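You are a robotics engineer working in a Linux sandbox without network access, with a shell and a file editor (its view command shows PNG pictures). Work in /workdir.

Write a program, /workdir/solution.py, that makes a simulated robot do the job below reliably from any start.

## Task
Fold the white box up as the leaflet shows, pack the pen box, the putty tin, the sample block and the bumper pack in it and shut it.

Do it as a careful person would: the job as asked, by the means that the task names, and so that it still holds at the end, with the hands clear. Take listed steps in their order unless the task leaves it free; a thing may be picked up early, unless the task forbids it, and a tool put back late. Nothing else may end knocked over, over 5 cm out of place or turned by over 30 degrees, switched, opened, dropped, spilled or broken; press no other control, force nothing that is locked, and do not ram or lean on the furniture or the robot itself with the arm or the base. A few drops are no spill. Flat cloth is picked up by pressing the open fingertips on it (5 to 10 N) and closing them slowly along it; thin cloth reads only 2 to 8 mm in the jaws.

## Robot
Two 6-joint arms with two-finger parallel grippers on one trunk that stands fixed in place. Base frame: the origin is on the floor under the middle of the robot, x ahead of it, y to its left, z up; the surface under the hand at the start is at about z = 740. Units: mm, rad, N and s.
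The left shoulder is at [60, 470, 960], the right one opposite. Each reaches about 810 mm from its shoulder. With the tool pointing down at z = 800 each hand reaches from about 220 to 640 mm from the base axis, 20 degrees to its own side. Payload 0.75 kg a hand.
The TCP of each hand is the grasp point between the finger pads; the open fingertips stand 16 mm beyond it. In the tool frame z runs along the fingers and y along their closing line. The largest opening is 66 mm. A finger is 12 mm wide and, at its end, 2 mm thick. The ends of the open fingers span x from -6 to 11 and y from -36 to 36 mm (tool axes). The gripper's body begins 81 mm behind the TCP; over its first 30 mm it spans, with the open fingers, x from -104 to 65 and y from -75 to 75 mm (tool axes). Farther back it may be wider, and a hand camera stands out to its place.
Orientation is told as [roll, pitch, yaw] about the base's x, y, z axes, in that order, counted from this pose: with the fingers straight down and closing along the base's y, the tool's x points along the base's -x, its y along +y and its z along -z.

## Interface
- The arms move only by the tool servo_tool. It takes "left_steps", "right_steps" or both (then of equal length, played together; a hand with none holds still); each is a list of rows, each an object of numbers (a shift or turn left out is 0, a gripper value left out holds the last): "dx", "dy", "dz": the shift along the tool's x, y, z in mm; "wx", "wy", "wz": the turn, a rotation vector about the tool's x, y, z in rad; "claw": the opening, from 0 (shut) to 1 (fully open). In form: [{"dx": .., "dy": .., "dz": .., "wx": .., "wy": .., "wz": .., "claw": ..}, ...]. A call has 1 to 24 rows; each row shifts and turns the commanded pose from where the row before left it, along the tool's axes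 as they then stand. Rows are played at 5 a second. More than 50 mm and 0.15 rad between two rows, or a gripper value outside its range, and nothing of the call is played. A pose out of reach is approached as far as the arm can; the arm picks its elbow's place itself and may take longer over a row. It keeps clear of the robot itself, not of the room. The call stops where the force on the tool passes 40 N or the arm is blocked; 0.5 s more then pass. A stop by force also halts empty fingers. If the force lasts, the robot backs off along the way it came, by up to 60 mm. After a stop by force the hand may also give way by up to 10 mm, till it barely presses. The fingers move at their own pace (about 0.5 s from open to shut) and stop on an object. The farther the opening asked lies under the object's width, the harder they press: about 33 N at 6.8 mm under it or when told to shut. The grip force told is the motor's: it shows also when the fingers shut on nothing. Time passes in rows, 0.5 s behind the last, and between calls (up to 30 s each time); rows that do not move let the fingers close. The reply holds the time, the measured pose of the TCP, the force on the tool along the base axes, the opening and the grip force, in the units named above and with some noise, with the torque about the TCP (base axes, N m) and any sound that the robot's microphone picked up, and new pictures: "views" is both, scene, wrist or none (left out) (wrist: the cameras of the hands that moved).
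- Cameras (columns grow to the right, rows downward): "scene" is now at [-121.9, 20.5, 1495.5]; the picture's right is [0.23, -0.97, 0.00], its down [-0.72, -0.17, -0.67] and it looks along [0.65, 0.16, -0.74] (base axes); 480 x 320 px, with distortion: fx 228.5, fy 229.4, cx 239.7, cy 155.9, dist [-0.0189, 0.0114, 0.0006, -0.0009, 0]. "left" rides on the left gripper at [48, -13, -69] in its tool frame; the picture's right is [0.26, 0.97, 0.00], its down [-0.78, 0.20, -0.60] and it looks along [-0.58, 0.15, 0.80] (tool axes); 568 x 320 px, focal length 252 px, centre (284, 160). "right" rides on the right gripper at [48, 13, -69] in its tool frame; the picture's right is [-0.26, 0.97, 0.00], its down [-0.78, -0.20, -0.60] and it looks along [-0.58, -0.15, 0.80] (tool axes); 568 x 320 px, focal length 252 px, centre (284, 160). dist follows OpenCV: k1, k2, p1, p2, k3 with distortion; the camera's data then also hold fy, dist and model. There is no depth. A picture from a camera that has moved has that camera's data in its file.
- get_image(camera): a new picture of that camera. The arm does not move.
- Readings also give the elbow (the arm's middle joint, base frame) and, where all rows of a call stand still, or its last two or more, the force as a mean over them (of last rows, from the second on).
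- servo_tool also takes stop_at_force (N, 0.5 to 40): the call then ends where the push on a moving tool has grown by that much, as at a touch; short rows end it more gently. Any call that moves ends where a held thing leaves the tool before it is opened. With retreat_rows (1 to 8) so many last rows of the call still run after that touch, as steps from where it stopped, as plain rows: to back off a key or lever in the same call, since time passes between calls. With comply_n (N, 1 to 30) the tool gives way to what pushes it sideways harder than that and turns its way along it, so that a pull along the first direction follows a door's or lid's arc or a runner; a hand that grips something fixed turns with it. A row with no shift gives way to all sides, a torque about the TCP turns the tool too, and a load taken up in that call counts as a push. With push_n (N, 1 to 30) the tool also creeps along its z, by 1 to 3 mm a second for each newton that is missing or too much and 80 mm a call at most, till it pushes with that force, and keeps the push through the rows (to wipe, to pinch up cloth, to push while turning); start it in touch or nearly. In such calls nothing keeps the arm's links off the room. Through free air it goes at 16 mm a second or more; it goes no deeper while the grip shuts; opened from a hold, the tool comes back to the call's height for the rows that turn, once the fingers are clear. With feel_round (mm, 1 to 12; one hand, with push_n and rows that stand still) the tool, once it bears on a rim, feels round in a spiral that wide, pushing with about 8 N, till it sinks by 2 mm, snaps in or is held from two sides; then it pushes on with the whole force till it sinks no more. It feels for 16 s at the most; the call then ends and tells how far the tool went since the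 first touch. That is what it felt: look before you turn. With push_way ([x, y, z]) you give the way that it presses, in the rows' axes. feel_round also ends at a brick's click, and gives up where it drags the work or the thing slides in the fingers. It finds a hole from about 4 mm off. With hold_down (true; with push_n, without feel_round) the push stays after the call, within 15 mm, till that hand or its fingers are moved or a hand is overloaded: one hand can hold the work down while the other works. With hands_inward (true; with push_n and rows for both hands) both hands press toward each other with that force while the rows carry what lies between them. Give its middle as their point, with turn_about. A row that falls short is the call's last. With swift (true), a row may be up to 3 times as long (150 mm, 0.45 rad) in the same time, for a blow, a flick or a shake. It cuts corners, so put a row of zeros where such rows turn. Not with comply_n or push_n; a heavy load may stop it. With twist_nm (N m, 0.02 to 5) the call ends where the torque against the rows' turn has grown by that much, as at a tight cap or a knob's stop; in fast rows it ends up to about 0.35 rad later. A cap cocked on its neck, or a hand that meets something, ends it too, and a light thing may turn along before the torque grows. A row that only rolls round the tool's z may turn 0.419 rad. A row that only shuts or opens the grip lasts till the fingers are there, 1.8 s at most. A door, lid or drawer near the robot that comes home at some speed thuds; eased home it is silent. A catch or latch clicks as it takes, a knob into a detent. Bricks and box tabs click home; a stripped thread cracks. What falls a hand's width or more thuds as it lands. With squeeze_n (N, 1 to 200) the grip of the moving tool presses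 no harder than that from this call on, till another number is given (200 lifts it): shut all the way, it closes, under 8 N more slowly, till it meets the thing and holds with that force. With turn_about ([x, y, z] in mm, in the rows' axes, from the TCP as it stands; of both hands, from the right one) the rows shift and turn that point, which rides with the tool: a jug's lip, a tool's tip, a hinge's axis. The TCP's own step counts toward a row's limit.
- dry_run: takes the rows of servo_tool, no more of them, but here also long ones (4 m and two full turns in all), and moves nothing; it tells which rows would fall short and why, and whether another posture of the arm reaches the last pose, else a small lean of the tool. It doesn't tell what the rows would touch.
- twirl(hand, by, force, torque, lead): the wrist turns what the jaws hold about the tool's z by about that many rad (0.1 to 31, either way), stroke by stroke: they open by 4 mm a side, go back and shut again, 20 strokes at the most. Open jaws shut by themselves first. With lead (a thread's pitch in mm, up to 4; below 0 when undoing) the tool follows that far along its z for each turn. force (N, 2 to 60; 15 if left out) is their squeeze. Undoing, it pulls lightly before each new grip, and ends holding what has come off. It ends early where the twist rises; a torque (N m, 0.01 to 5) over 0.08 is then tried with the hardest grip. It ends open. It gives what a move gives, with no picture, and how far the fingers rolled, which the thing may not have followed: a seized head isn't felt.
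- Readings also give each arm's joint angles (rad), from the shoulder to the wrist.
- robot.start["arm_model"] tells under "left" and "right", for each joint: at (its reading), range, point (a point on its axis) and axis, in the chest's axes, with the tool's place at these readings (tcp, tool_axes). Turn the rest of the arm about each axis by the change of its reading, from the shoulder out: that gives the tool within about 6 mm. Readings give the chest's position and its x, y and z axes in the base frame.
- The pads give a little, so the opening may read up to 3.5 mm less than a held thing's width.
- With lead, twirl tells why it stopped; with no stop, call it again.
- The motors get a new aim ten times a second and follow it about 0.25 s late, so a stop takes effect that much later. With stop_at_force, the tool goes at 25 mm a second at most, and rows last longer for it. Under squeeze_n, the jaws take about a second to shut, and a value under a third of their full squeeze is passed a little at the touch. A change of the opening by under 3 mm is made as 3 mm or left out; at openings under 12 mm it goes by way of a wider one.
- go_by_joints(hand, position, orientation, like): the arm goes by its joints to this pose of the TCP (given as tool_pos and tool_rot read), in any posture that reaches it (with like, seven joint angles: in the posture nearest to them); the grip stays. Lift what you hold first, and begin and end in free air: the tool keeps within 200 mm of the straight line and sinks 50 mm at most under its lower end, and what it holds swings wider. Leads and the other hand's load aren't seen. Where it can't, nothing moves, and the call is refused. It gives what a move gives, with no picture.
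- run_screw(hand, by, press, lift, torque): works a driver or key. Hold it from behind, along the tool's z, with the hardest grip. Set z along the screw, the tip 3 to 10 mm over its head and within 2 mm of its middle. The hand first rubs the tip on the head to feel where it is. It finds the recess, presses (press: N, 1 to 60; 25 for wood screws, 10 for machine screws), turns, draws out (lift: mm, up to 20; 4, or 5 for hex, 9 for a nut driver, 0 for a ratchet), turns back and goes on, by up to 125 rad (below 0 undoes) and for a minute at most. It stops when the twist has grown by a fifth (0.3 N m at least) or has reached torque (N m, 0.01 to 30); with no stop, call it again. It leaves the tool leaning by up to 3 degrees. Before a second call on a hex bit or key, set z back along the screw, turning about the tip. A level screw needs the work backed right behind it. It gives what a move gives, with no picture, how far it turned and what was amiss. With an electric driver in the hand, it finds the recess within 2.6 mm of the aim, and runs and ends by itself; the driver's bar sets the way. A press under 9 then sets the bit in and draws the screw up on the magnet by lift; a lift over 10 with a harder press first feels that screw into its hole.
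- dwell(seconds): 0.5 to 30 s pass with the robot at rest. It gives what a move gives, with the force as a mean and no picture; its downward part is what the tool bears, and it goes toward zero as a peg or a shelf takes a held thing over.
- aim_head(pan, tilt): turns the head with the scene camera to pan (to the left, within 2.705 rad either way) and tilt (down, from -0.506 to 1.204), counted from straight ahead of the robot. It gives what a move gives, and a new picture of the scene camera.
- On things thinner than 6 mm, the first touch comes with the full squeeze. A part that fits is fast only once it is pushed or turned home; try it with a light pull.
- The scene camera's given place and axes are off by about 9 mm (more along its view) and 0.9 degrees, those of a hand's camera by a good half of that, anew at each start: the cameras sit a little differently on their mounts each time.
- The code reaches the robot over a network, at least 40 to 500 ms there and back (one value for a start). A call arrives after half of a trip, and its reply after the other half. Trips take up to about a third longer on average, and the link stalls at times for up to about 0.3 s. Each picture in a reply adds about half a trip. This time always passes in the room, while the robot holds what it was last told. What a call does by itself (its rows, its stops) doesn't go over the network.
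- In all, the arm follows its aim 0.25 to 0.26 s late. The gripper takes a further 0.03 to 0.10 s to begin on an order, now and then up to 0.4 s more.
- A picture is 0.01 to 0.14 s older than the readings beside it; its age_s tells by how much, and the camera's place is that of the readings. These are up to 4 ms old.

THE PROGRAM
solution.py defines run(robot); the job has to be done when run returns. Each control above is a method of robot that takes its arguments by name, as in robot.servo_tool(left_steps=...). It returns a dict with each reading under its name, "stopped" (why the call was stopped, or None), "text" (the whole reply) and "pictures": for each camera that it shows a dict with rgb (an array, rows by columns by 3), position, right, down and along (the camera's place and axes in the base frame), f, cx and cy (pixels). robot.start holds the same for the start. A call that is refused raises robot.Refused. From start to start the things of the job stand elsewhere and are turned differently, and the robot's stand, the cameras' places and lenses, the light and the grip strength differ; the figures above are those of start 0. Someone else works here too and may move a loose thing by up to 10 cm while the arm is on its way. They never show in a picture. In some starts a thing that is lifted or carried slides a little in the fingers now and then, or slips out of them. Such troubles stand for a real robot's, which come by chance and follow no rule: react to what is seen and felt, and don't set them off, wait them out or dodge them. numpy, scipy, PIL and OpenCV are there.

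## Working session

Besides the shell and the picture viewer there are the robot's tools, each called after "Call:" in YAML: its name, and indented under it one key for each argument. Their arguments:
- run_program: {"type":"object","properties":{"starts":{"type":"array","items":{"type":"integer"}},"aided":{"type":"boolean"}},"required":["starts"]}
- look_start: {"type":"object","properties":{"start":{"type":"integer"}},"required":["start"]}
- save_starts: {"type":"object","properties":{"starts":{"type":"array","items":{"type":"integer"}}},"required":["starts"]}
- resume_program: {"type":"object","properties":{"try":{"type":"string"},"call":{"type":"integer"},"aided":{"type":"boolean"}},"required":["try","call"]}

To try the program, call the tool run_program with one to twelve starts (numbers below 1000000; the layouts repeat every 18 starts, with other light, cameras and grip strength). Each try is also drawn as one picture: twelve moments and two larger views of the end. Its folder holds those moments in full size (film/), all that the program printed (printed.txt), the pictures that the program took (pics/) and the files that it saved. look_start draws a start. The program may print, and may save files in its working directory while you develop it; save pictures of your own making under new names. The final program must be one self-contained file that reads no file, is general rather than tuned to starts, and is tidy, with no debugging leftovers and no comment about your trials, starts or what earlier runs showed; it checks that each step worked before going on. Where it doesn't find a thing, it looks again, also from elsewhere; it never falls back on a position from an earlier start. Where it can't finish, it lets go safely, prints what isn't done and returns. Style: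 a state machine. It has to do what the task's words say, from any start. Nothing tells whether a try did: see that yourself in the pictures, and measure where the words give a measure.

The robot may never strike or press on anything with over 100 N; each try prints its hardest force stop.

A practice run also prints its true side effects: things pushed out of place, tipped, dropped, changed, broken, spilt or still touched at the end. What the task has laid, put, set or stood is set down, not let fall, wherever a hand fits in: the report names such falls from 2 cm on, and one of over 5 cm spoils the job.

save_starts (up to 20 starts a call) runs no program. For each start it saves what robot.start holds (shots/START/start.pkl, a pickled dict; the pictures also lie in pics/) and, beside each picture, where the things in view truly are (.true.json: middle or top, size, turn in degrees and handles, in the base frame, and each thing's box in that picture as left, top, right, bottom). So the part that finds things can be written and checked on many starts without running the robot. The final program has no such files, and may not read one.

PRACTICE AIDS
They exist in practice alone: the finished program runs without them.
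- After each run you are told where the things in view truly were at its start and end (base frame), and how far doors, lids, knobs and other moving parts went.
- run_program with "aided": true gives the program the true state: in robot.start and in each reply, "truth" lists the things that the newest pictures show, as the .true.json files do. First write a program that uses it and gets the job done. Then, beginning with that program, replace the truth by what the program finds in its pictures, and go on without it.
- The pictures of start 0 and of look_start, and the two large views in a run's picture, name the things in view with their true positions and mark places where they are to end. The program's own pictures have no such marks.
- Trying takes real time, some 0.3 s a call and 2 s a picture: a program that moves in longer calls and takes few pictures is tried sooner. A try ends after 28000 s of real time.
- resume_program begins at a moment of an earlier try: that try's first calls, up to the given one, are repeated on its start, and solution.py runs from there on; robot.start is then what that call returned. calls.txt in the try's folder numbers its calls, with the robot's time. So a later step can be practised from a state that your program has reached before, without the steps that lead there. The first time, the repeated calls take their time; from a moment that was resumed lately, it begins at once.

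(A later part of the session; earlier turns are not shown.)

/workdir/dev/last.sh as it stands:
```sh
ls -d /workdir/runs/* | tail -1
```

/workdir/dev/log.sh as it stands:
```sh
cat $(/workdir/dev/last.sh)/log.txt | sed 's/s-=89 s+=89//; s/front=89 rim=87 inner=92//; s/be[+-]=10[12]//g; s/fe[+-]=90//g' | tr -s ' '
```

```bash
cd /workdir; dev/log.sh; cat src/10_geometry.py src/20_rig.py
```

```text
best left 0.95 (0, 1)
[422 -45 741 y2 t0] back=23 lid=10 flap=44
==== MARK raised call 357 t 776.8
best right 1.0 (45, 1)
[423 -44 741 y1 t0] s-=89 back=91 lid=40 w-=86 w+=92
[423 -44 741 y1 t0] s-=89 back=49 lid=19 w-=86 w+=92
==== MARK upright call 375 t 820.7
D405 up 0.5735764363498989
379 L16 [ -1. 212.6 88.2] e[-1. -0.1 0.2] F[ 3 -1 -3] o65.8 g0 [423 -44 742 y1 t0] back=43 lid=17 w-=86 w+=92 flap=44
380 L4 [ -1.2 182.3 87.8] e[-1.4 -0.6 -0.3] F[-3 1 2] o65.8 g0 
381 L8 [ 0.7 96.3 113.2] e[ 0.6 2.1 -0.3] F[-4 2 2] o65.8 g0 [423 -44 742 y1 t0] s-=89 back=78 lid=24 w-=86 w+=92
382 L3 [ 2.2 67.1 98.1] e[ 1.9 -0.1 1.2] F[-2 3 2] o65.8 g0 [423 -44 742 y1 t0] s-=89 back=91 lid=31 w-=86 w+=92
383 L2 [ 2.2 58.4 83.3] e[ 2.1 -0.5 3.3] F[-3 4 4] o66.0 g0 [423 -44 741 y1 t0] back=91 lid=47 w-=86 w+=92 flap=44
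384 L3 [ 3.5 54.6 78.5] e[3.3 1. 3.3] F[-1 1 0] o65.9 g0 [423 -44 741 y1 t0] back=91 lid=55 w-=87 w+=92 flap=44
385 R7 [ 0.4 -131.7 54.1] e[0.4 0.3 0.1] F[ 3 2 -2] o66.0 g0 [423 -45 741 y1 t0] back=91 lid=55 w-=87 w+=92 flap=44
386 get_image [423 -46 741 y1 t0] lid=55 w-=87 w+=92 flap=44
387 L2 [ 1.9 50.3 72.1] e[1.6 0.3 1. ] F[-2 3 4] o66.0 g0 [423 -48 741 y1 t0] lid=62 w-=87 w+=92 flap=44
388 L2 [ 0.7 47. 65.4] e[ 0.4 0.9 -0.7] F[-2 4 4] o66.0 g0 [422 -49 741 y2 t0] lid=71 w-=87 w+=92 flap=44
390 dwell [422 -49 741 y2 t0] lid=72 w-=87 w+=92 flap=44
==== MARK low call 390 t 844.9
391 R1 [ -1.1 -118.3 53.2] e[-1.1 -0.3 -0.8] F[-4 -2 1] o66.0 g0 
392 R1 [ 0.5 -114.2 50.4] e[ 0.5 -6.1 -3.6] F[-5 -6 0] o66.0 g0 [422 -49 741 y2 t0] lid=71 w-=87 w+=92 flap=50
393 R1 [ 2.7 -108. 50.3] e[ 2.7 -8. -3.8] F[-4 -7 -1] o66.0 g0 [422 -49 741 y2 t0] lid=69 w-=87 w+=92 flap=65
394 R1 [ 3.1 -97.6 53.1] e[ 3.1 -3.6 -1. ] F[-4 -6 -2] o66.0 g0 [422 -49 741 y2 t0] lid=66 w-=87 w+=92 flap=82
395 R1 [ 2.9 -91.9 54. ] e[ 2.8 -1.8 -0. ] F[-2 -7 -2] o65.8 g0 [422 -49 741 y2 t0] lid=65 w-=87 w+=92 flap=91
396 R1 [ 1.5 -90.1 54.3] e[ 1.5 -0.1 0.3] F[ 0 -5 -2] o65.8 g0 [422 -49 741 y2 t0] lid=65 w-=87 w+=92 flap=93
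397 dwell [422 -49 741 y2 t0] lid=65 w-=87 w+=92 flap=94
==== MARK tucked call 397 t 852.7
398 L2 [ 5.2 45.2 70.8] e[5. 0.7 7.1] F[-5 9 12] o66.0 g0 [422 -49 741 y2 t0] lid=64 w-=87 w+=92 flap=101
399 L1 [ 6.2 41.8 69.7] e[ 5.9 -1.2 8.4] F[-4 11 17] o66.0 g1 [422 -49 741 y2 t0] lid=65 w-=87 w+=92 flap=108
400 L2 [ 6.5 38.2 65.3] e[ 6.2 -3.3 6.7] F[ 0 7 15] o66.0 g1 [422 -49 741 y2 t0] lid=71 w-=87 w+=92 flap=124
401 R5 [ -0.5 -124.7 65. ] e[-0.5 0.3 -0. ] F[ 3 2 -2] o66.0 g0 [422 -49 741 y2 t0] lid=88 w-=88 w+=92 flap=92
402 L2 [-3.9 40.4 50.3] e[-4. 0.5 -4.8] F[-2 3 4] o66.0 g1 [422 -49 741 y2 t0] lid=91 w-=88 w+=92 flap=89
403 L2 [-3.8 39.2 50.2] e[-3.9 0.5 -2. ] F[-3 5 6] o65.8 g0 [422 -49 741 y2 t0] lid=90 w-=88 w+=92 flap=90
404 L1 [-2.6 38.2 48.9] e[-2.7 0.2 -1.5] F[-5 6 5] o65.8 g0 [422 -49 741 y2 t0] s-=90 s+=90 be-=103 be+=103 lid=90 w-=88 w+=92 flap=90
405 L6 [ 1.4 57.6 100.7] e[ 0.8 -0.4 0.5] F[ 4 -4 -1] o65.8 g0 
407 get_image [418 -57 742 y2 t0] s-=90 s+=90 front=89 rim=87 lid=90 w-=88 w+=92 flap=90
408 get_image [418 -57 742 y2 t0] s-=90 s+=90 front=89 rim=87 lid=90 w+=92 flap=90
==== MARK shut call 409 t 887.4
"""Fold the white box, pack the four things in it and shut it."""
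import contextlib
import itertools

import cv2
import numpy as np
from scipy.spatial.transform import Rotation

# ---------------------------------------------------------------- geometry

TABLE = 740.0
UP = np.array([0.0, 0.0, 1.0])
DOWNWARD = np.diag([-1.0, 1.0, -1.0])
rad, deg, norm = np.radians, np.degrees, np.linalg.norm


class Trouble(Exception):
    """A step could not be done."""


class Stopped(Trouble):
    """The robot ended a move early."""


def vec(*values):
    return np.array(values, float)


def unit(v):
    v = np.asarray(v, float)
    return v / (norm(v, axis=-1, keepdims=True) + 1e-12)


def wrap(angle):
    return (angle + np.pi) % (2 * np.pi) - np.pi


def rot_y(angle):
    c, s = np.cos(angle), np.sin(angle)
    return np.array([[c, 0, s], [0, 1, 0], [-s, 0, c]])


def rot_z(angle):
    c, s = np.cos(angle), np.sin(angle)
    return np.array([[c, -s, 0], [s, c, 0], [0, 0, 1]])


def turn(w):
    """The rotation matrix of a rotation vector."""
    angle = np.sqrt(w[0] ** 2 + w[1] ** 2 + w[2] ** 2) + 1e-12
    k = np.array([[0, -w[2], w[1]], [w[2], 0, -w[0]], [-w[1], w[0], 0]]) / angle
    return np.eye(3) + np.sin(angle) * k + (1 - np.cos(angle)) * k @ k


def rotvec(matrix):
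    return Rotation.from_matrix(matrix).as_rotvec()


def frame(z, y):
    """Axes with this z, and a y as near to the given one as it can be."""
    z = unit(z)
    y = unit(y - z * np.dot(y, z))
    return np.column_stack([np.cross(y, z), y, z])


class Pose:
    """A rigid motion: calling it moves points, @ chains two."""

    def __init__(self, p=(0, 0, 0), R=np.eye(3)):
        self.p, self.R = np.asarray(p, float), R

    def __call__(self, points):
        return np.asarray(points, float) @ self.R.T + self.p

    def __matmul__(self, other):
        return Pose(self.R @ other.p + self.p, self.R @ other.R)

    def back(self, points):
        return (np.asarray(points, float) - self.p) @ self.R

    def inverse(self):
        return Pose(-self.p @ self.R, self.R.T)

    def shifted(self, by):
        return Pose(self.p + by, self.R)

    def toward(self, other, part):
        return Pose(self.p + part * (other.p - self.p), self.R @ turn(part * rotvec(self.R.T @ other.R)))


def about(pivot, w):
    """The turn by the rotation vector w about a point."""
    R = turn(w)
    return Pose(pivot - R @ pivot, R)


# ---------------------------------------------------------------- the arms' build

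SIDE = {"left": 1.0, "right": -1.0}
SHOULDER = {hand: vec(60, 470 * side, 960) for hand, side in SIDE.items()}
UPPER_ARM, FOREARM, HAND = vec(59.5, 0, 300), 300.05, 199.75
JOINT_LOW = vec(-3.0, -1.78, 0.33, -3.0, -1.79, -2.97)
JOINT_HIGH = vec(3.0, 1.20, 3.05, 3.0, 2.15, 2.97)
JAW = 66.0


def links(hand, q):
    """The elbow, the wrist and the tool's pose at these joint angles."""
    s = -SIDE[hand]
    R = rot_z(s * q[0]) @ rot_y(q[1])
    elbow = SHOULDER[hand] + R @ UPPER_ARM
    R = R @ rot_y(q[2])
    wrist = elbow + R[:, 2] * FOREARM
    R = R @ rot_z(s * q[3]) @ rot_y(q[4]) @ rot_z(s * q[5])
    return elbow, wrist, Pose(wrist + R[:, 2] * HAND, R)


def forward(hand, q):
    return links(hand, q)[2]


def postures(hand, pose):
    """The joint angles, wrist bent down and wrist bent up, that give a pose; none if it is too far."""
    s = -SIDE[hand]
    wrist = pose.p - pose.R[:, 2] * HAND - SHOULDER[hand]
    upper, kink = norm(UPPER_ARM), np.arctan2(UPPER_ARM[0], UPPER_ARM[2])
    cosine = (wrist @ wrist - upper ** 2 - FOREARM ** 2) / (2 * upper * FOREARM)
    if abs(cosine) > 1:
        return []
    bend, waist = np.arccos(cosine), np.arctan2(wrist[1], wrist[0])
    lean = (np.arctan2(np.hypot(wrist[0], wrist[1]), wrist[2]) - kink
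            - np.arctan2(FOREARM * np.sin(bend), upper + FOREARM * cosine))
    M = (rot_z(waist) @ rot_y(lean + bend + kink)).T @ pose.R
    return [vec(s * waist, lean, bend + kink, s * np.arctan2(k * M[1, 2], k * M[0, 2]),
                k * np.arccos(np.clip(M[2, 2], -1, 1)), s * np.arctan2(k * M[2, 1], -k * M[2, 0])) for k in (1, -1)]


def nearest_posture(hand, pose, near):
    found = postures(hand, pose)
    return min(found, key=lambda q: abs(wrap(q - near)).sum()) if found else None


def in_range(q):
    return q is not None and bool((q > JOINT_LOW).all() and (q < JOINT_HIGH).all())


def gravity_load(q):
    """The torque of the arm's weight on each joint, in N m."""
    slope = q[1] + q[2]
    elbow = 3.44 * np.sin(slope) + 0.68 * (np.sin(slope) * np.cos(q[4]) + np.cos(slope) * np.sin(q[4]) * np.cos(q[3]))
    return vec(0, 6.1 * np.sin(q[1] + 0.166) + elbow, elbow, -0.68 * np.sin(slope) * np.sin(q[4]) * np.sin(q[3]),
               0.68 * (np.cos(slope) * np.sin(q[4]) + np.sin(slope) * np.cos(q[4]) * np.cos(q[3])), 0)


def levers(hand, q):
    """For each joint, how far the fingertips go as it turns, in metres a radian."""
    tips = np.array([forward(hand, q + step)(fingertip()) for step in np.eye(7, 6) * 1e-4])
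    return (tips[:6] - tips[6]) * 10


def fingertip(opening=0.0, side=0.0):
    """The middle of a finger's end in the tool's frame."""
    return vec(3.8, side * opening / 2, 15.9)


def low_corner(R, opening=0.0, side=0.0, normal=UP):
    """The corner of a finger's end that first meets a face with this normal when the tool has these axes."""
    x, y, _ = normal @ R
    across = np.clip(side - 2 * np.clip(10 * y, -1, 1), side - 1, side + 1) if side else -np.clip(20 * y, -2, 2)
    return fingertip(opening, side) + vec(-5 * np.clip(10 * x, -1, 1), 1.3 * across, 0)


def tip_at(point, R, tip=fingertip()):
    """The tool's pose that puts a point of the hand at a place."""
    return Pose(point - R @ tip, R)


# ---------------------------------------------------------------- moving the arms

JOINT_PLAY = vec(4.6, 4.7, 7.8, 2.7, 1.8, 5.2) / 1000
PLAY_BY_LOAD = vec(0, 1.16, 0, 0, 0, 0) / 1000
JOINT_DROOP = vec(0, 2.9, 2.86, 13, 10, 0) / 1000
JOINT_STIFFNESS = vec(72, 275, 215, 72, 100, 22)


def rows_for(change):
    """How many rows a change of push needs: the arms are soft, so the command has far to go."""
    return int(norm(change * (1, 1, 0.4)) / 4) + 1


class Arm:
    """One arm: where it is wanted, what it was told, and how its readings differ from the truth."""

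    def __init__(self, rig, name):
        self.rig, self.name = rig, name
        self.errors = np.zeros(14)    # six joint offsets, two sags, the camera's shift and turn on its mount
        self.claw = self.opening() / JAW
        self.forget(self.read_pose())

    def forget(self, told):
        """Begin anew from where the arm stands."""
        self.told = told
        self.q = self.drive = self.joints()
        self.lead = np.zeros(6)       # which way each joint last went
        self.trim = np.zeros(6)
        self.push = np.zeros(3)       # the force that the fingertips are to press with

    def read_pose(self):
        reply = self.rig.reply
        R = Rotation.from_euler("xyz", reply[self.name + "_tool_rot"]).as_matrix() @ DOWNWARD
        return Pose(reply[self.name + "_tool_pos"], R)

    def read_joints(self):
        return np.delete(self.rig.reply[self.name + "_joint angles"], 2)

    def opening(self):
        return self.rig.reply[self.name + "_opening"]

    def force(self):
        return np.array(self.rig.reply[self.name + "_ft_force"])

    def offsets(self, q, errors=None):
        errors = self.errors if errors is None else errors
        return errors[:6] + vec(0, errors[6] / 10, errors[7] / 4, 0, 0, 0) * gravity_load(q)

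    def joints(self):
        q = self.read_joints()
        return q + self.offsets(q)

    def pose(self):
        """Where the tool is."""
        return forward(self.name, self.joints())

    def aim(self):
        """Where the tool is wanted."""
        return forward(self.name, self.q)

    def lag(self):
        """How far the fingertips are short of where they are wanted."""
        return self.aim()(fingertip()) - self.pose()(fingertip())

    def stiffness(self):
        """The force at the fingertips for each millimetre that they are held back."""
        lever = levers(self.name, self.q)
        return np.linalg.inv(1000 * lever.T @ (lever / JOINT_STIFFNESS[:, None]))

    def row_to(self, q):
        """The row that takes the arm to these true joint angles, with friction and droop made up for."""
        load = gravity_load(q)
        drive = q + levers(self.name, q) @ self.push / JOINT_STIFFNESS if self.push.any() else q
        self.lead = np.clip(self.lead + (drive - self.drive) / 0.001, -1, 1)
        self.q, self.drive = q, drive
        step = self.told.inverse() @ forward(self.name, drive - self.offsets(q) - JOINT_DROOP * load + self.trim
                                             + (JOINT_PLAY + PLAY_BY_LOAD * abs(load)) * self.lead)
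        shift, w = step.p.round(1), rotvec(step.R).round(3)
        self.told = self.told @ Pose(shift, turn(w))
        return dict(zip(("dx", "dy", "dz", "wx", "wy", "wz"), map(float, [*shift, *w])))

    def through(self, poses, step=25.0, start=None):
        """Joint angles along straight lines through these poses, or None where that is out of reach."""
        q = self.q if start is None else start
        here, path = forward(self.name, q), []
        for pose in poses:
            count = int(max(norm(pose.p - here.p), 250 * norm(rotvec(here.R.T @ pose.R))) / step) + 1
            for i in range(1, count + 1):
                before, q = q, nearest_posture(self.name, here.toward(pose, i / count), q)
                if not in_range(q) or abs(q - before).max() > 0.7:
                    return None
                path.append(q)
            here = pose
        return path

    def swing(self, goal, start=None):
        """Joint angles on the direct way to a posture."""
        start = self.q if start is None else start
        marks = [forward(self.name, q) for q in np.linspace(start, goal, 9)]
        longest = max(max(norm(a.p - b.p) / 32, norm(rotvec(a.R.T @ b.R)) / 0.11) for a, b in zip(marks, marks[1:]))
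        return list(np.linspace(start, goal, int(max(8 * longest, abs(goal - start).max() / 0.2)) + 2)[1:])


class Rig:
    """The robot with its two arms and its newest readings."""

    def __init__(self, robot):
        self.robot, self.reply = robot, robot.start
        self.arms = {name: Arm(self, name) for name in SIDE}

    def call(self, control, **arguments):
        reply = getattr(self.robot, control)(**arguments)
        if "time" in reply:
            self.reply = reply
        return reply

    def anchor(self, arm, pose):
        """Go to an absolute pose in free air, so that the commanded pose is known exactly."""
        self.call("go_by_joints", hand=arm.name, position=pose.p.tolist(),
                  orientation=Rotation.from_matrix(pose.R @ DOWNWARD).as_euler("xyz").tolist(),
                  like=list(self.reply[arm.name + "_joint angles"]))
        arm.forget(pose)

    def play(self, paths, claws=None, pushes=None, **how):
        """Play joint paths of one arm or both. An opening or a push is one value to go to, or one for each row."""
        tracks = {}
        for arm, path in paths.items():
            claw, push = (claws or {}).get(arm), (pushes or {}).get(arm)
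            push = arm.push if push is None else np.array(push, float)
            if push.ndim == 1:
                push = np.linspace(arm.push, push, max(len(path), rows_for(push - arm.push)) + 1)[1:]
            tracks[arm] = (path, push, [None] if claw is None else np.atleast_1d(claw))
        count = max(len(track) for three in tracks.values() for track in three)
        for first in range(0, count, 24):
            steps = {arm.name + "_steps": [] for arm in tracks}
            for arm, i in itertools.product(tracks, range(first, min(first + 24, count))):
                q, arm.push, claw = (track[min(i, len(track) - 1)] for track in tracks[arm])
                row = arm.row_to(q)
                if claw is not None:
                    arm.claw = row["claw"] = float(claw)
                steps[arm.name + "_steps"].append(row)
            stopped = self.call("servo_tool", **steps, **how)["stopped"]
            if stopped:
                for arm in tracks:
                    arm.forget(arm.read_pose())
                raise Stopped(stopped)

    def move(self, arm, *poses, step=25.0, claw=None, push=None, **how):
        path = arm.through(poses, step)
        if path is None:
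            raise Trouble(f"the {arm.name} hand can't reach")
        self.play({arm: path or [arm.q]}, {arm: claw}, {arm: push}, **how)

    def follow(self, arm, poses, pushes, step=8.0, holder=None):
        """Move through poses with a push for each, while a hand that holds the work pushes back."""
        path, forces = [arm.q], [arm.push]
        for pose, push in zip(poses, pushes):
            leg = arm.through([pose], step, path[-1])
            if leg is None:
                raise Trouble(f"the {arm.name} hand can't reach")
            leg += [leg[-1]] * (rows_for(push - forces[-1]) - len(leg))
            path += leg
            forces += list(np.linspace(forces[-1], push, len(leg) + 1)[1:])
        paths, pushes = {arm: path[1:]}, {arm: forces[1:]}
        if holder:
            paths[holder], pushes[holder] = [holder.q], [holder.push * UP - force * (0.55, 0.55, 0) for force in forces[1:]]
        self.play(paths, pushes=pushes)

    def step(self, arm, pose, claw=None, most=12.0):
        """Go on to a pose against a load, pushing the harder the more the last step fell short."""
        push = arm.push + 0.6 * arm.stiffness() @ arm.lag()
        self.move(arm, pose, step=12, claw=claw, push=push * min(1, most / (norm(push) + 1e-9)))

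    def press(self, arm, force):
        """Bear down with a force, as the arm feels it."""
        for _ in range(3):
            change = (arm.force()[2] - force) * UP
            if norm(change) < 2.5:
                return
            arm.push = arm.push + change
            arm.drive = arm.drive + levers(arm.name, arm.q) @ change / JOINT_STIFFNESS
            self.move(arm)

    def shift(self, arm, by, **how):
        self.move(arm, arm.aim().shifted(by), **how)

    def settle(self, *arms, within=1.2):
        """In free air, trim the commands till the tools are where they are wanted."""
        for _ in range(3):
            off = [arm for arm in arms if norm(arm.pose().p - arm.aim().p) > within]
            if not off:
                return
            for arm in off:
                miss = arm.q - arm.joints()
                miss[abs(miss) < 0.0012] = 0
                arm.trim += 0.9 * miss
                arm.lead = np.clip(arm.lead + miss / 0.0015, -1, 1)
            self.play({arm: [arm.q] for arm in off})
```

```bash
cd /workdir; cat src/30_box.py src/40_vision.py
```

```text
# ---------------------------------------------------------------- the box

CARD = 741.2


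def mirrored(half):
    return half + [(-x, y) for x, y in half[::-1]]


def box_panels():
    """Each panel's parent, crease point, crease axis and outline on the flat blank (y toward the lid)."""
    panels = {
        "base": (None, (0, 0), (1, 0), mirrored([(91.5, -96.5), (91.5, 96.5)])),
        "front": ("base", (0, -96.5), (-1, 0), mirrored([(93.8, -145.6), (93.8, -96.5)])),
        "rim": ("front", (0, -145.6), (-1, 0), mirrored([(89.3, -152.3), (89.3, -145.6)])),
        "inner": ("rim", (0, -152.3), (-1, 0), mirrored([(86.8, -197.6), (89.3, -152.3)])),
        "back": ("base", (0, 96.5), (1, 0), mirrored([(90.7, 96.5), (90.7, 145.8)])),
        "lid": ("back", (0, 145.8), (1, 0), mirrored([(87.3, 145.8), (87.3, 328.4)])),
        "flap": ("lid", (0, 328.4), (1, 0), mirrored([(82.2, 328.4), (71, 369)])),
    }
    for s, mark in ((1, "+"), (-1, "-")):
        def sided(points):
            return [(s * x, y) for x, y in points[::s]]
        panels["side" + mark] = ("base", (s * 91.5, 0), (0, -s),
                                 sided([(91.5, -93), (141, -93), (141, 93), (91.5, 93)]))
        panels["front ear" + mark] = ("side" + mark, (s * 117, -93), (-1, 0),
                                      sided([(95.3, -93), (95.3, -151.5), (129, -151.5), (139, -132), (139, -93)]))
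        panels["back ear" + mark] = ("side" + mark, (s * 117, 93), (1, 0),
                                     sided([(93.5, 93), (139, 93), (138.5, 128.3), (127.8, 148.4), (93.5, 148.4)]))
        panels["wing" + mark] = ("lid", (s * 87.5, 237), (0, -s),
                                 sided([(87.5, 150.8), (97, 154), (107, 163), (117, 177), (126.6, 196.4),
                                        (126.5, 305.7), (87.5, 321)]))
    return {name: (parent, vec(*pivot, 0), vec(*axis, 0), np.array([(x, y, 0.0) for x, y in outline]))
            for name, (parent, pivot, axis, outline) in panels.items()}


PANELS = box_panels()
CREASES = [name for name in PANELS if name != "base"]


class Box:
    """Where the box lies on the table, and each crease's angle in degrees."""

    def __init__(self, x, y, yaw, angles=None):
        self.place = vec(x, y, yaw)
        self.angles = dict.fromkeys(CREASES, 0.0)
        self.angles.update(angles or {})

    def pose(self):
        return Pose((*self.place[:2], CARD), rot_z(self.place[2]))

    def folded(self, angles):
        return Box(*self.place, {**self.angles, **angles})

    def frames(self):
        """For each panel, the motion that takes the flat blank's points to where they are."""
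        frames = {"base": self.pose()}
        for name in CREASES:
            parent, pivot, axis, _ = PANELS[name]
            frames[name] = frames[parent] @ about(pivot, axis * rad(self.angles[name]))
        return frames

    def crease(self, name):
        """Axes on a panel's crease: x toward its parent, y along the crease, z off the parent's inner face."""
        parent, pivot, axis, _ = PANELS[name]
        return self.frames()[parent] @ Pose(pivot, frame(UP, axis))


def inside_by(outline, points):
    """How far points lie within a convex outline that runs anticlockwise; negative outside."""
    along = unit(np.roll(outline, -1, 0) - outline)[:, :2]
    inward = along[:, ::-1] * (-1, 1)
    return (points[..., :2] @ inward.T - (outline[:, :2] * inward).sum(1)).min(-1)


def cut_edges():
    """Points along the blank's cut edges: panel, place, direction, and the free width beside each."""
    runs = []
    for name, (_, _, _, outline) in PANELS.items():
        runs += [(name, a, b, None) for a, b in zip(outline, np.roll(outline, -1, 0))]
    for x in (-69, 32.5):
        runs += [("base", vec(x, -86, 0), vec(x + 36.5, -86, 0), 4.5),
                 ("base", vec(x + 36.5, -90.5, 0), vec(x, -90.5, 0), 4.5)]
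    found = []
    for name, a, b, gap in runs:
        along = unit(b - a)
        count = max(1, round(norm(b - a) / 5))
        for i in range(count):
            point = a + (b - a) * (i + 0.5) / count
            if point[1] < -197 and 34 < abs(point[0]) < 68:
                point[1] = -200.4
            beside = point + np.outer(np.arange(0.7, 30), np.cross(along, UP))
            covered = np.any([inside_by(panel[3], beside) > -0.2 for panel in PANELS.values()], 0)
            free = gap or (float(covered.argmax()) if covered.any() else 99.0)
            if free > 0:
                found.append((name, point, along, free))
    return [np.array(column) for column in zip(*found)]


EDGE_PANEL, EDGE_POINT, EDGE_ALONG, EDGE_FREE = cut_edges()
EDGES_OF = {name: np.flatnonzero(EDGE_PANEL == name) for name in PANELS}


def placed(frames, flat=EDGE_POINT):
    """Where points that belong to the cut edges are."""
    points = np.empty_like(flat)
    for name, rows in EDGES_OF.items():
        points[rows] = frames[name](flat[rows])
    return points


# ---------------------------------------------------------------- seeing

ARM_ERRORS = vec(.012, .012, .012, .035, .02, .05, .005, .008, 5, 4, 5, .007, .007, .007)
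HEAD_ERRORS = vec(6, 6, 9, .012, .012, .012)


def camera_mount(hand):
    s = -SIDE[hand]
    return Pose((47.9, 12.8 * s, -69), frame(vec(-0.5767, -0.1527 * s, 0.8025), vec(-0.7759, -0.2052 * s, -0.5966)))


def nudge(errors):
    return Pose(errors[:3], turn(errors[3:]))


class View:
    """A picture with its camera; arm is None for the scene camera."""

    def __init__(self, picture, arm, head_errors):
        self.arm, self.rgb = arm, np.asarray(picture["rgb"], np.uint8)
        self.focal = vec(picture["f"], picture.get("fy", picture["f"]))
        self.centre = vec(picture["cx"], picture["cy"]) - 0.5
        self.dist = picture.get("dist")
        self.given = Pose(picture["position"], frame(np.array(picture["along"]), np.array(picture["down"])))
        if arm:
            self.q, self.opening = arm.read_joints(), max(arm.opening(), 0.0)
        self.camera = self.true_camera(arm.errors if arm else head_errors)
        smooth = cv2.GaussianBlur(self.rgb.astype(np.float32), (0, 0), 0.8 if arm else 0.5)
        self.blue, self.value = np.ascontiguousarray(smooth[..., 2]), smooth.max(2)
        self.paleness = smooth[..., 2] / (smooth[..., 0] + 1)
        self.bright = np.percentile(self.value, 95)
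        size = 5 if arm else 2
        dark = cv2.morphologyEx(np.uint8(self.value < (0.33 if arm else 0.5) * self.bright), cv2.MORPH_OPEN,
                                np.ones((size + 1, size + 1)))
        self.hidden = cv2.dilate(dark, np.ones((2 * size + 1, 2 * size + 1)))

    def true_mount(self, errors):
        return camera_mount(self.arm.name) @ nudge(errors[8:])

    def true_camera(self, errors):
        if not self.arm:
            return self.given @ nudge(errors)
        return forward(self.arm.name, self.q + self.arm.offsets(self.q, errors)) @ self.true_mount(errors)

    def project(self, points, camera=None):
        local = (camera or self.camera).back(points)
        xy = local[..., :2] / np.maximum(local[..., 2:], 1.0)
        if self.dist is not None:
            k1, k2, p1, p2 = self.dist[:4]
            r2 = np.minimum((xy ** 2).sum(-1, keepdims=True), 4.0)
            xy = (xy * (1 + k1 * r2 + k2 * r2 ** 2) + 2 * xy.prod(-1, keepdims=True) * (p1, p2)
                  + (r2 + 2 * xy ** 2) * (p2, p1))
        return xy * self.focal + self.centre


def sample(image, pixels, outside=0):
    pixels = np.clip(pixels, -1e4, 1e4).astype(np.float32)
    flat = pixels.ndim == 2
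    pixels = pixels[None] if flat else pixels
    found = cv2.remap(image, pixels[..., 0], pixels[..., 1], cv2.INTER_LINEAR, borderValue=outside)
    return found[0] if flat else found


def find_steps(image, hidden, pixels, normals, reach, least):
    """Along each normal, where the picture darkens most: whether there is such a step, and its pixel."""
    offsets = np.arange(-reach - 2, reach + 3)
    lines = pixels[:, None] + normals[:, None] * offsets[:, None]
    profile = sample(image, lines)
    blind = sample(hidden, lines, 255) > 0
    blind = blind[:, :-2] | blind[:, 2:]
    fall = profile[:, :-2] - profile[:, 2:]
    k = np.argmax((fall * ~blind * (1 - 0.3 * (offsets[1:-1] / reach) ** 2))[:, 1:-1], 1) + 1
    rows = np.arange(len(k))
    a, b, c = fall[rows, k - 1], fall[rows, k], fall[rows, k + 1]
    shift = offsets[k + 1] + np.clip(0.5 * (a - c) / (a - 2 * b + c - 1e-6), -1, 1)
    found = (b > least) & (b >= a) & (b >= c) & ~blind[rows, k] & ~blind[:, reach + 1]
    return found, pixels + normals * shift[:, None]


def solve(blocks, x, prior, spread, scale, rounds=3):
    """Robust Gauss-Newton. Each block is (indices of the unknowns that it depends on, function of x)."""
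    x = x.copy()
    for _ in range(rounds):
        H, g = np.diag(spread ** -2.0), (x - prior) / spread ** 2
        for indices, misses in blocks:
            r = misses(x)
            if not len(r):
                continue
            J = np.empty((len(r), len(indices)))
            for column, i in enumerate(indices):
                moved = x.copy()
                moved[i] += spread[i] * 1e-3
                J[:, column] = (misses(moved) - r) / (spread[i] * 1e-3)
            weight = 0.15 / (scale ** 2 + r ** 2)
            H[np.ix_(indices, indices)] += J.T @ (J * weight[:, None])
            g[indices] += J.T @ (r * weight)
        x -= np.linalg.solve(H, g)
    return x, np.sqrt(np.diag(np.linalg.inv(H)))


def table_map(view, height, cell):
    """The picture laid out on a level plane, with each cell's place."""
    x, y = np.meshgrid(np.arange(0, 900, cell), np.arange(-750, 750, cell), indexing="ij")
    places = np.dstack([x, y, np.full(x.shape, height)]).astype(float)
    return sample(view.rgb, view.project(places)).astype(np.float32), places


def find_blank(view):
    """The flat blank in a picture of the scene, or None."""
    cell = 5
    colour, places = table_map(view, CARD, cell)
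    paleness = colour[..., 2] / (colour[..., 0] + 1)
    middle = (abs(places[..., 0] - 450) < 220) & (abs(places[..., 1]) < 420)
    white_level = np.percentile(colour[middle, 2], 95)
    lit = colour[..., 0] > 0.6 * white_level
    split = cv2.threshold(np.uint8(np.clip(paleness[middle & lit] * 200, 0, 255)), 0, 1, cv2.THRESH_OTSU)[0] / 200
    white = np.float32((paleness > split) & (colour[..., 2] > 0.78 * white_level))
    wood = np.float32(lit & (paleness <= split))
    half, best = 70, (0.0, None)
    pad = lambda image: np.pad(image, half)
    for yaw in rad(np.arange(-180, 180, 3)):
        shape = np.zeros((2 * half + 1, 2 * half + 1), np.float32)
        for _, _, _, outline in PANELS.values():
            corners = ((outline - (0, 85, 0)) @ rot_z(yaw).T)[:, 1::-1] / cell + half
            cv2.fillConvexPoly(shape, np.int32(corners * 16), 1.0, shift=4)
        border = cv2.dilate(shape, np.ones((7, 7))) - shape
        score = (cv2.matchTemplate(pad(white - 2 * wood), shape, cv2.TM_CCORR)
                 - 2 * cv2.matchTemplate(pad(white), border, cv2.TM_CCORR)) / shape.sum()
        at = np.unravel_index(score.argmax(), score.shape)
        if score[at] > best[0]:
            best = (score[at], Box(*(places[at] - rot_z(yaw) @ (0, 85, 0))[:2], yaw))
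    return best[1] if best[0] > 0.35 else None


def edge_pixels(view, frames, camera=None):
    """The cut edges in a picture: pixels, outward normals, and how many pixels a millimetre of card covers."""
    pixels = view.project(placed(frames), camera)
    normals = unit(view.project(placed(frames, EDGE_POINT + EDGE_ALONG), camera) - pixels)[:, ::-1] * (1, -1)
    outward = view.project(placed(frames, EDGE_POINT + np.cross(EDGE_ALONG, UP)), camera) - pixels
    gain = (outward * normals).sum(1)
    return pixels, normals * np.sign(gain)[:, None], abs(gain)


def finger_edges(hand, opening):
    """Points on the fingers' outline as the hand's camera sees it, and the outline's direction there."""
    corners = np.array([(17.25, 18.22, -25), (8.85, 0.66, 15.9), (8.85, -0.11, 15.9), (-1.31, -0.11, 15.9),
                        (-15.5, 3.7, -25)]) + (0, opening / 2, 0)
    points, along = [], []
    for s in (1, -1):
        for a, b, count in [(0, 1, 14), (2, 3, 6), (3, 4, 14)][:3 if opening > 40 else 1]:
            a, b = corners[a] * (1, s, 1), corners[b] * (1, s, 1)
            points += list(np.linspace(a, b, count + 2)[1:-1])
            along += [s * unit(b - a)] * count
    return np.array(points), np.array(along)


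def calibrate(views, arms, box):
    """Fit the arms' and the cameras' errors and the flat blank's place to pictures of the blank and the fingers.

    Returns the scene camera's errors and the median miss in pixels."""
    spread = np.concatenate([(30, 30, 0.1), HEAD_ERRORS] + [ARM_ERRORS] * len(arms))
    prior = np.concatenate([box.place, np.zeros(len(spread) - 3)])
    share = {None: np.arange(3, 9), **{arm: 9 + 14 * i + np.arange(14) for i, arm in enumerate(arms)}}

    def blank_block(view, x, reach):
        own = share[view.arm]
        camera, frames = view.true_camera(x[own]), Box(*x[:3]).frames()
        pixels, normals, gain = edge_pixels(view, frames, camera)
        found, seen = find_steps(view.blue, view.hidden, pixels, normals, reach, 0.08 * view.bright)
        found &= (gain * EDGE_FREE > 4) & (camera.back(placed(frames))[:, 2] > 20)
        flat, normals, seen = EDGE_POINT[found] + 0.8 * UP, normals[found], seen[found]
        return np.r_[0:3, own], lambda x: (
            (view.project(Box(*x[:3]).pose()(flat), view.true_camera(x[own])) - seen) * normals).sum(1)

    def finger_block(view, x, reach):
        own = share[view.arm]
        points, along = finger_edges(view.arm.name, view.opening)
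        pixels = view.project(points, view.true_mount(x[own]))
        normals = unit(view.project(points + along, view.true_mount(x[own])) - pixels)[:, ::-1] * (1, -1)
        shade = np.minimum(view.value, (0.45 if reach > 4 else 1.0) * view.bright).astype(np.float32)
        found, seen = find_steps(shade, np.zeros_like(view.hidden), pixels, normals, reach, 0.08 * view.bright)
        points, normals, seen = points[found], normals[found], seen[found]
        return own[8:], lambda x: 0.5 * ((view.project(points, view.true_mount(x[own])) - seen) * normals).sum(1)

    x = prior.copy()
    for reach in (6, 4, 3):
        x, _ = solve([blank_block(view, x, reach) for view in views if not view.arm], x, prior, spread, reach / 4)
    for reach in (40, 32, 24, 16, 10, 6, 4):
        blanks = [blank_block(view, x, reach if view.arm else 3) for view in views]
        fingers = [finger_block(view, x, reach) for view in views if view.arm]
        x, _ = solve(blanks + fingers, x, prior, spread, reach / 6)
    box.place = x[:3]
    for arm in arms:
        arm.errors = x[share[arm]]
        arm.q = arm.joints()
    worst = max(np.median(abs(np.concatenate([misses(x) for view, (_, misses) in zip(views, blanks)
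                                              if view.arm is arm] + [[99.0]]))) for arm in arms)
    return x[3:9], worst
```

```bash
cd /workdir; cat src/50_planning.py src/60_job.py src/65_folds.py
```

```text
# ---------------------------------------------------------------- keeping clear

HAND_BALLS = np.array([(0, y, -93, 21) for y in (-58, -30, 0, 30, 58)] + [
    (0, 0, -130, 34), (0, 0, -170, 34), (0, 0, -200, 40), (-83, 0, -114, 31), (-48, 0, -120, 20), (52, 0, -74, 20)],
    float)
FINGER_BALLS = np.array([(3.8, 1, 11, 4), (3, 4, 2, 6.5), (2, 7, -10, 11), (1, 11, -28, 16), (0, 12, -55, 20)])
FINGERS = 2 * len(FINGER_BALLS)
DECK_FRONT, DECK_TOP = 165.0, 840.0


def arm_balls(hand, q, opening):
    """Balls that cover an arm, fingers first: their middles and radii."""
    elbow, wrist, tool = links(hand, q)
    finger = FINGER_BALLS + (0, opening / 2, 0, 0)
    balls = np.vstack([finger, finger * (1, -1, 1, 1), HAND_BALLS])
    return np.vstack([tool(balls[:, :3]), np.linspace(wrist, elbow, 7)[1:]]), np.r_[balls[:, 3], [38.0] * 6]


class Obstacles:
    """What an arm must keep off: table, deck, leaflet, the other arm and the box."""

    def __init__(self, arm, other, box, leaflet):
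        self.arm, self.leaflet = arm, leaflet
        self.other = arm_balls(other.name, other.q, other.claw * JAW)
        self.frames = box.frames() if box else {}

    def gaps(self, q, opening=None, folded=None):
        """Each ball's distance from the table, from the box, and from all the rest."""
        middles, radii = arm_balls(self.arm.name, q, self.arm.claw * JAW if opening is None else opening)
        rest = (norm(middles[:, None] - self.other[0], axis=2) - self.other[1]).min(1)
        rest = np.minimum(rest, np.maximum(middles[:, 0] - DECK_FRONT, middles[:, 2] - DECK_TOP))
        if self.leaflet:
            local = self.leaflet.back(middles)
            beside = np.maximum(abs(local[:, 1]) - 200, local[:, 2] - 280)
            rest = np.minimum(rest, np.maximum(0.2 * local[:, 2] - local[:, 0], beside))
        box = np.full(len(radii), 1e3)
        for name, placing in (folded.frames() if folded else self.frames).items():
            local = placing.back(middles)
            box = np.minimum(box, np.hypot(local[:, 2], np.minimum(inside_by(PANELS[name][3], local), 0)))
        return middles[:, 2] - TABLE - radii, box - radii, rest - radii

    def room(self, q):
        table, box, rest = self.gaps(q)
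        return min(table.min() - 20, box.min(), rest.min())

    def ease(self, poses, opening):
        """How well the arm can pass through these poses: 1 with room to spare, under 0 not at all."""
        worst, before = 1.0, None
        for pose in poses:
            q = (postures(self.arm.name, pose) or [None])[0]
            if not in_range(q) or (before is not None and abs(q - before).max() > 1.5):
                return -9.0
            table, box, rest = self.gaps(q, opening, getattr(pose, 'box', None))
            worst = min(worst, (q[2] - 0.4) / 0.35, (q[4] - 0.12) / 0.25, (2.97 - abs(q[5])) / 0.3,
                        table[FINGERS:].min() / 20, box[FINGERS:].min() / 12, rest.min() / 25)
            before = q
            if worst < 0:
                break
        return worst

    def route(self, goal, start=None):
        """A clear joint path to a posture: direct if it can be, else by way of one or two others."""
        arm = self.arm
        start = arm.q if start is None else start
        ends = [(forward(arm.name, q).p, self.room(q)) for q in (start, goal)]

        def leg(a, b):
            path = arm.swing(b, a)
            for q in np.linspace(a, b, 2 * len(path) + 1)[1:]:
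                place = forward(arm.name, q).p
                if self.room(q) < min([18.0] + [room - 1 + 0.15 * norm(place - p) for p, room in ends]):
                    return None
            return path

        direct = leg(start, goal)
        if direct:
            return direct
        chance = np.random.default_rng(0)
        outs, ins = [], []
        for attempt in range(300):
            scatter = min(1.0, attempt / 60)
            part = (0, 1, 0.5)[attempt % 3] if attempt < 18 else chance.uniform()
            via = (start + part * (goal - start) + scatter * chance.normal(size=6) * (0.3, 0.2, 0.3, 0.4, 0.3, 0.4)
                   - vec(0, 0.08 + 0.07 * (attempt // 3 % 6), 0, 0, 0, 0))
            if not in_range(via):
                continue
            out, into = leg(start, via), leg(via, goal)
            if out and into:
                return out + into
            for other, rest in (ins if out else outs if into else [])[-4:]:
                link = leg(via, other) if out else leg(other, via)
                if link:
                    return out + link + rest if out else rest + link + into
            if out or into:
                (outs if out else ins).append((via, out or into))
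        raise Trouble(f"no clear way for the {arm.name} arm")


def leaning(hand, point, out, sideways=0.0, roll=0.0):
    """Tool axes at a point: fingers down, leaning away from the shoulder and sideways."""
    away = point - SHOULDER[hand]
    return rot_z(np.arctan2(away[1], away[0])) @ turn(vec(sideways, -out, 0)) @ DOWNWARD @ rot_z(roll)


def survey_postures(arm, box, obstacles):
    """Postures from which the hand's camera sees the flat blank so that its pictures tell the arm's errors."""
    chance = np.random.default_rng(1)
    points, along = box.pose()(EDGE_POINT[EDGE_FREE > 9]), EDGE_ALONG[EDGE_FREE > 9] @ box.pose().R.T
    mount, known, chosen = camera_mount(arm.name), np.eye(14), []

    def camera(q, errors):
        return forward(arm.name, q + arm.offsets(q, errors)) @ mount @ nudge(errors[8:])

    def information(q):
        eye = camera(q, np.zeros(14))
        local = eye.back(points)
        u, v = (local[:, :2] / np.maximum(local[:, 2:], 1)).T
        seen = (abs(u) < 1.0) & (abs(v) < 0.55) & ((v < -0.25) | (abs(u) < 0.25))
        if seen.sum() < 50:
            return np.zeros((14, 14))
        normals = unit(np.cross(local[seen], along[seen] @ eye.R))
        J = np.hstack([normals, np.cross(local[seen], normals)]) * 250 / norm(local[seen], axis=1)[:, None]
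        steps = [eye.inverse() @ camera(q, errors) for errors in np.diag(ARM_ERRORS)]
        K = np.array([np.r_[step.p, step.R[2, 1], step.R[0, 2], step.R[1, 0]] for step in steps]).T
        doubt = np.linalg.inv(0.3 * J.T @ J + 1e-6 * np.eye(6)) + np.diag([0.3] * 3 + [4e-6] * 3)
        return K.T @ np.linalg.solve(doubt, K)

    for roll in (0, 0.9, 1.7, 2.4, 0.4, -0.9, -1.7, -2.4):
        candidates = []
        for _ in range(1500):
            place = box.pose()(chance.uniform((-170, -260, 65), (140, 380, 170)))
            R = leaning(arm.name, place, chance.uniform(-0.3, 0.8), chance.uniform(-0.6, 0.6),
                        roll + chance.uniform(-0.3, 0.3))
            q = (postures(arm.name, Pose(place, R)) or [None])[0]
            if in_range(q) and q[4] > 0.35 and abs(q[3]) < 1.3 and q[2] > 0.5 and obstacles.room(q) > 30:
                candidates.append((q, information(q)))
                if len(candidates) == 50:
                    break
        if candidates:
            q, gained = max(candidates, key=lambda c: np.linalg.slogdet(known + c[1])[1])
            known = known + gained
            chosen.append(q)
    return chosen


# ---------------------------------------------------------------- the job

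LEANS = (20, -20, 28, -28, 10, -10, 36, -36, 43, -43)


class Job:
    def __init__(self, robot):
        self.rig = Rig(robot)
        self.left, self.right = self.rig.arms["left"], self.rig.arms["right"]
        self.head_errors = np.zeros(6)
        self.box = self.leaflet = None

    def other(self, arm):
        return self.right if arm is self.left else self.left

    def obstacles(self, arm):
        return Obstacles(arm, self.other(arm), self.box, self.leaflet)

    def view(self, arm=None):
        name = arm.name if arm else "scene"
        return View(self.rig.call("get_image", camera=name)["pictures"][name], arm, self.head_errors)

    def travel(self, arm, q, claw=None):
        arm.trim *= 0.3
        self.rig.play({arm: self.obstacles(arm).route(q) + [q]}, None if claw is None else {arm: claw})

    def rest_pose(self, arm):
        return Pose((300, 480 * SIDE[arm.name], 1000), DOWNWARD)

    def rest(self, arm):
        self.travel(arm, postures(arm.name, self.rest_pose(arm))[0])

    def survey(self):
        rig = self.rig
        for arm in rig.arms.values():
            rig.anchor(arm, self.rest_pose(arm))
        rig.call("aim_head", pan=0.0, tilt=0.85)
        views = [self.view()]
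        self.box = find_blank(views[0])
        self.leaflet = Pose((self.box.place[0] + 220, self.box.place[1], TABLE))
        for arm in rig.arms.values():
            for q in survey_postures(arm, self.box, self.obstacles(arm)):
                self.travel(arm, q)
                views.append(self.view(arm))
            self.rest(arm)
        self.head_errors, miss = calibrate(views, list(rig.arms.values()), self.box)
        note("calibrated", miss, self.box.place)

    # ------------------------------------------------------------ strokes

    def best(self, arm, stroke, options, opening=JAW):
        """The first of the options that lets the arm do a stroke with ease, else the easiest."""
        obstacles, best = self.obstacles(arm), (0.0, None)
        for option in options:
            ease = obstacles.ease(stroke(*option), opening)
            if ease > best[0]:
                best = (ease, option)
            if ease >= 1:
                break
        if best[1] is None:
            raise Trouble(f"the {arm.name} hand has no room")
        note("best", arm.name, round(best[0], 2), best[1])
        return best[1]

    def approach(self, arm, pose, claw, way=25 * UP):
        self.travel(arm, postures(arm.name, pose.shifted(way))[0], claw)
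        self.rig.move(arm, pose, step=8)

    def leave(self, arm, by=45 * UP):
        self.rig.follow(arm, [arm.aim(), arm.aim().shifted(by)], [0 * UP, 0 * UP], step=12)

    def hold(self, arm, x, y, force=26.0, swings=(20, 35, 0, -20), leans=(38, 30, 20, 45, 10)):
        """Press the card to the table with both fingertips."""
        point = self.box.pose()((x, y, 1.5))

        def stroke(swing, lean):
            R = rot_z(rad(swing) * -SIDE[arm.name]) @ leaning(arm.name, point, rad(lean))
            return [tip_at(point + height * UP, R, low_corner(R)) for height in (0, 60)]

        option = self.best(arm, stroke, itertools.product(swings, leans))
        self.approach(arm, stroke(*option)[0], 1.0, 60 * UP)
        self.rig.move(arm, push=-force * UP)

    def astride(self, name, lean, flip, tilt):
        """Tool axes with the jaws across a crease, leaning along it and tilted about it."""
        axes = frame(vec(0, np.sin(rad(lean)), -np.cos(rad(lean))), vec(-flip, 0, 0))
        return self.box.crease(name).R @ rot_y(rad(tilt)) @ axes

    def touch_down(self, arm, pose, claw):
        """Set a fingertip down on what should be at a pose. Returns how much higher that really is."""
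        self.approach(arm, pose.shifted(UP), claw, 18 * UP)
        self.rig.move(arm, pose, push=-7 * UP)
        return (arm.pose().p - pose.p) * UP

    def fold_up(self, arm, name, width, along, peak, give=13.0):
        """Fold a flat panel up. A finger presses into its edge and lifts it, each time with a deeper hold."""
        rig, crease = self.rig, self.box.crease(name)
        inward = crease.R[:, 0]

        def stroke(lean, flip, start=0.0, end=peak):
            R = self.astride(name, lean, flip, -6)
            depth = min(width * np.sin(rad(start)), 14)
            tips = [rot_y(a) @ (-width, along, -1.2) + depth * rot_y(max(a, rad(79)))[:, 0] for a in arc(start, end)]
            return [tip_at(crease(tip), R, low_corner(R, JAW, flip)) for tip in [tips[0] - (7 + depth / 3, 0, 0)] + tips]

        def arc(start, end):
            return rad(start + (end - start) * np.linspace(0, 1, 7 + int((end - start) / 18)) ** 1.5)

        def lift(poses, start, end, bite):
            rig.follow(arm, poses[2:], [crease.R @ rot_y(a) @ (np.interp(deg(a), (35, 85), (bite, 0)), 0,
                                                                np.interp(deg(a) - start, (0, 12, 90), (0, 135, 180)) / width)
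                                        for a in arc(start, end)[1:]])

        option = self.best(arm, stroke, itertools.product(LEANS, (1, -1)))
        rest = max(self.box.angles[name], 0)
        higher = self.touch_down(arm, stroke(*option)[0], 1.0)
        for bite in (7, 6, 8, 5, 9) * 2:
            end = give + (16 if rest < 4 else 42)
            poses = [pose.shifted(higher) for pose in stroke(*option, rest, end)]
            rig.follow(arm, [poses[0], poses[1], poses[1]], [0 * UP, 7 * inward, 8 * inward - 3 * UP] if rest < 4 else [0 * UP, 3 * inward, 4 * inward])
            met = arm.pose().p - poses[1].p
            lift([pose.shifted(met) for pose in poses], rest, end, bite * (1 if rest < 4 and width < 60 else 0.7))
            reached = arm.pose().p - met - poses[-1].p
            if reached @ inward < 5:
                rest = 0.59 * (end + deg(reached[2] / width) - give)
            note('rest', rest)
            rig.follow(arm, [poses[-1], poses[0].shifted((poses[-1].p - poses[0].p) * UP / 2)], [0 * UP] * 2, step=12)
            if rest > 17:
                break
        else:
            raise Trouble(f"the {name} doesn't come up")
        self.box.angles[name] = rest
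        if peak > 60:
            poses = stroke(*option, rest, peak)
            rig.follow(arm, poses[:2], [0 * UP, 3 * inward])
            lift(poses, rest, peak, 4)
            rig.call("dwell", seconds=7)
            rig.follow(arm, [poses[-3], poses[-5], poses[-5].shifted(crease.R @ (-8, 0, 30))], [0 * UP] * 3, step=12)

    def fold_ear(self, arm, name, peak):
        """Sweep an ear round its crease with the shut fingers."""
        _, pivot, _, _ = PANELS[name]
        now = self.box.angles[name]
        way = np.sign(peak - now)
        spot = vec(np.sign(pivot[0]) * 120, np.sign(pivot[1]) * 130, -9 * way)
        frames = [self.box.folded({name: angle}).frames()[name] for angle in np.linspace(now - 22 * way, peak, 12)]
        rise = 45 * np.sign(pivot[0]) * frames[0].R[:, 0]

        def stroke(*option):
            R = leaning(arm.name, frames[0](spot), *rad(option))
            return [tip_at(placing(spot), R) for placing in frames]

        options = sorted(itertools.product((-10, 0, 10, 20, 30), (0, -15, 15), (0,)),
                         key=lambda option: stroke(*option)[0].R[:, 2] @ rise)
        poses = stroke(*self.best(arm, stroke, options, 0.0))
        self.approach(arm, poses[0], 0.0, rise)
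        self.rig.follow(arm, poses[1:], [way * placing.R[:, 2] for placing in frames[1:]], step=14)
        self.rig.call("dwell", seconds=5)
        self.rig.follow(arm, [poses[-3], poses[-5], poses[-7], poses[-7].shifted(rise)], [0 * UP] * 4, step=16)

    def slide(self, goal):
        """Slide the flat blank to a place with a hand pressed on each end."""
        spots = {self.front_arm: vec(0, -60, 1.5), self.lid_arm: vec(0, 220, 1.5)}
        count = int(max(norm(goal[:2] - self.box.place[:2]), 200 * abs(goal[2] - self.box.place[2])) / 6) + 2
        boxes = [Box(*place).pose() for place in np.linspace(self.box.place, goal, count)]
        paths, pushes = {}, {}
        for arm, spot in spots.items():
            def stroke(lean):
                R = leaning(arm.name, boxes[0](spot), rad(lean))
                return [tip_at(box(spot), R, low_corner(R)) for box in boxes]
            poses = stroke(*self.best(arm, stroke, [(10,), (20,), (30,), (0,), (40,)], 0.0))
            self.approach(arm, poses[0], 0.0)
            self.rig.move(arm, push=-16 * UP)
            paths[arm] = arm.through(poses[1:])
        self.rig.play(paths)
        for arm in spots:
            self.leave(arm)
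```

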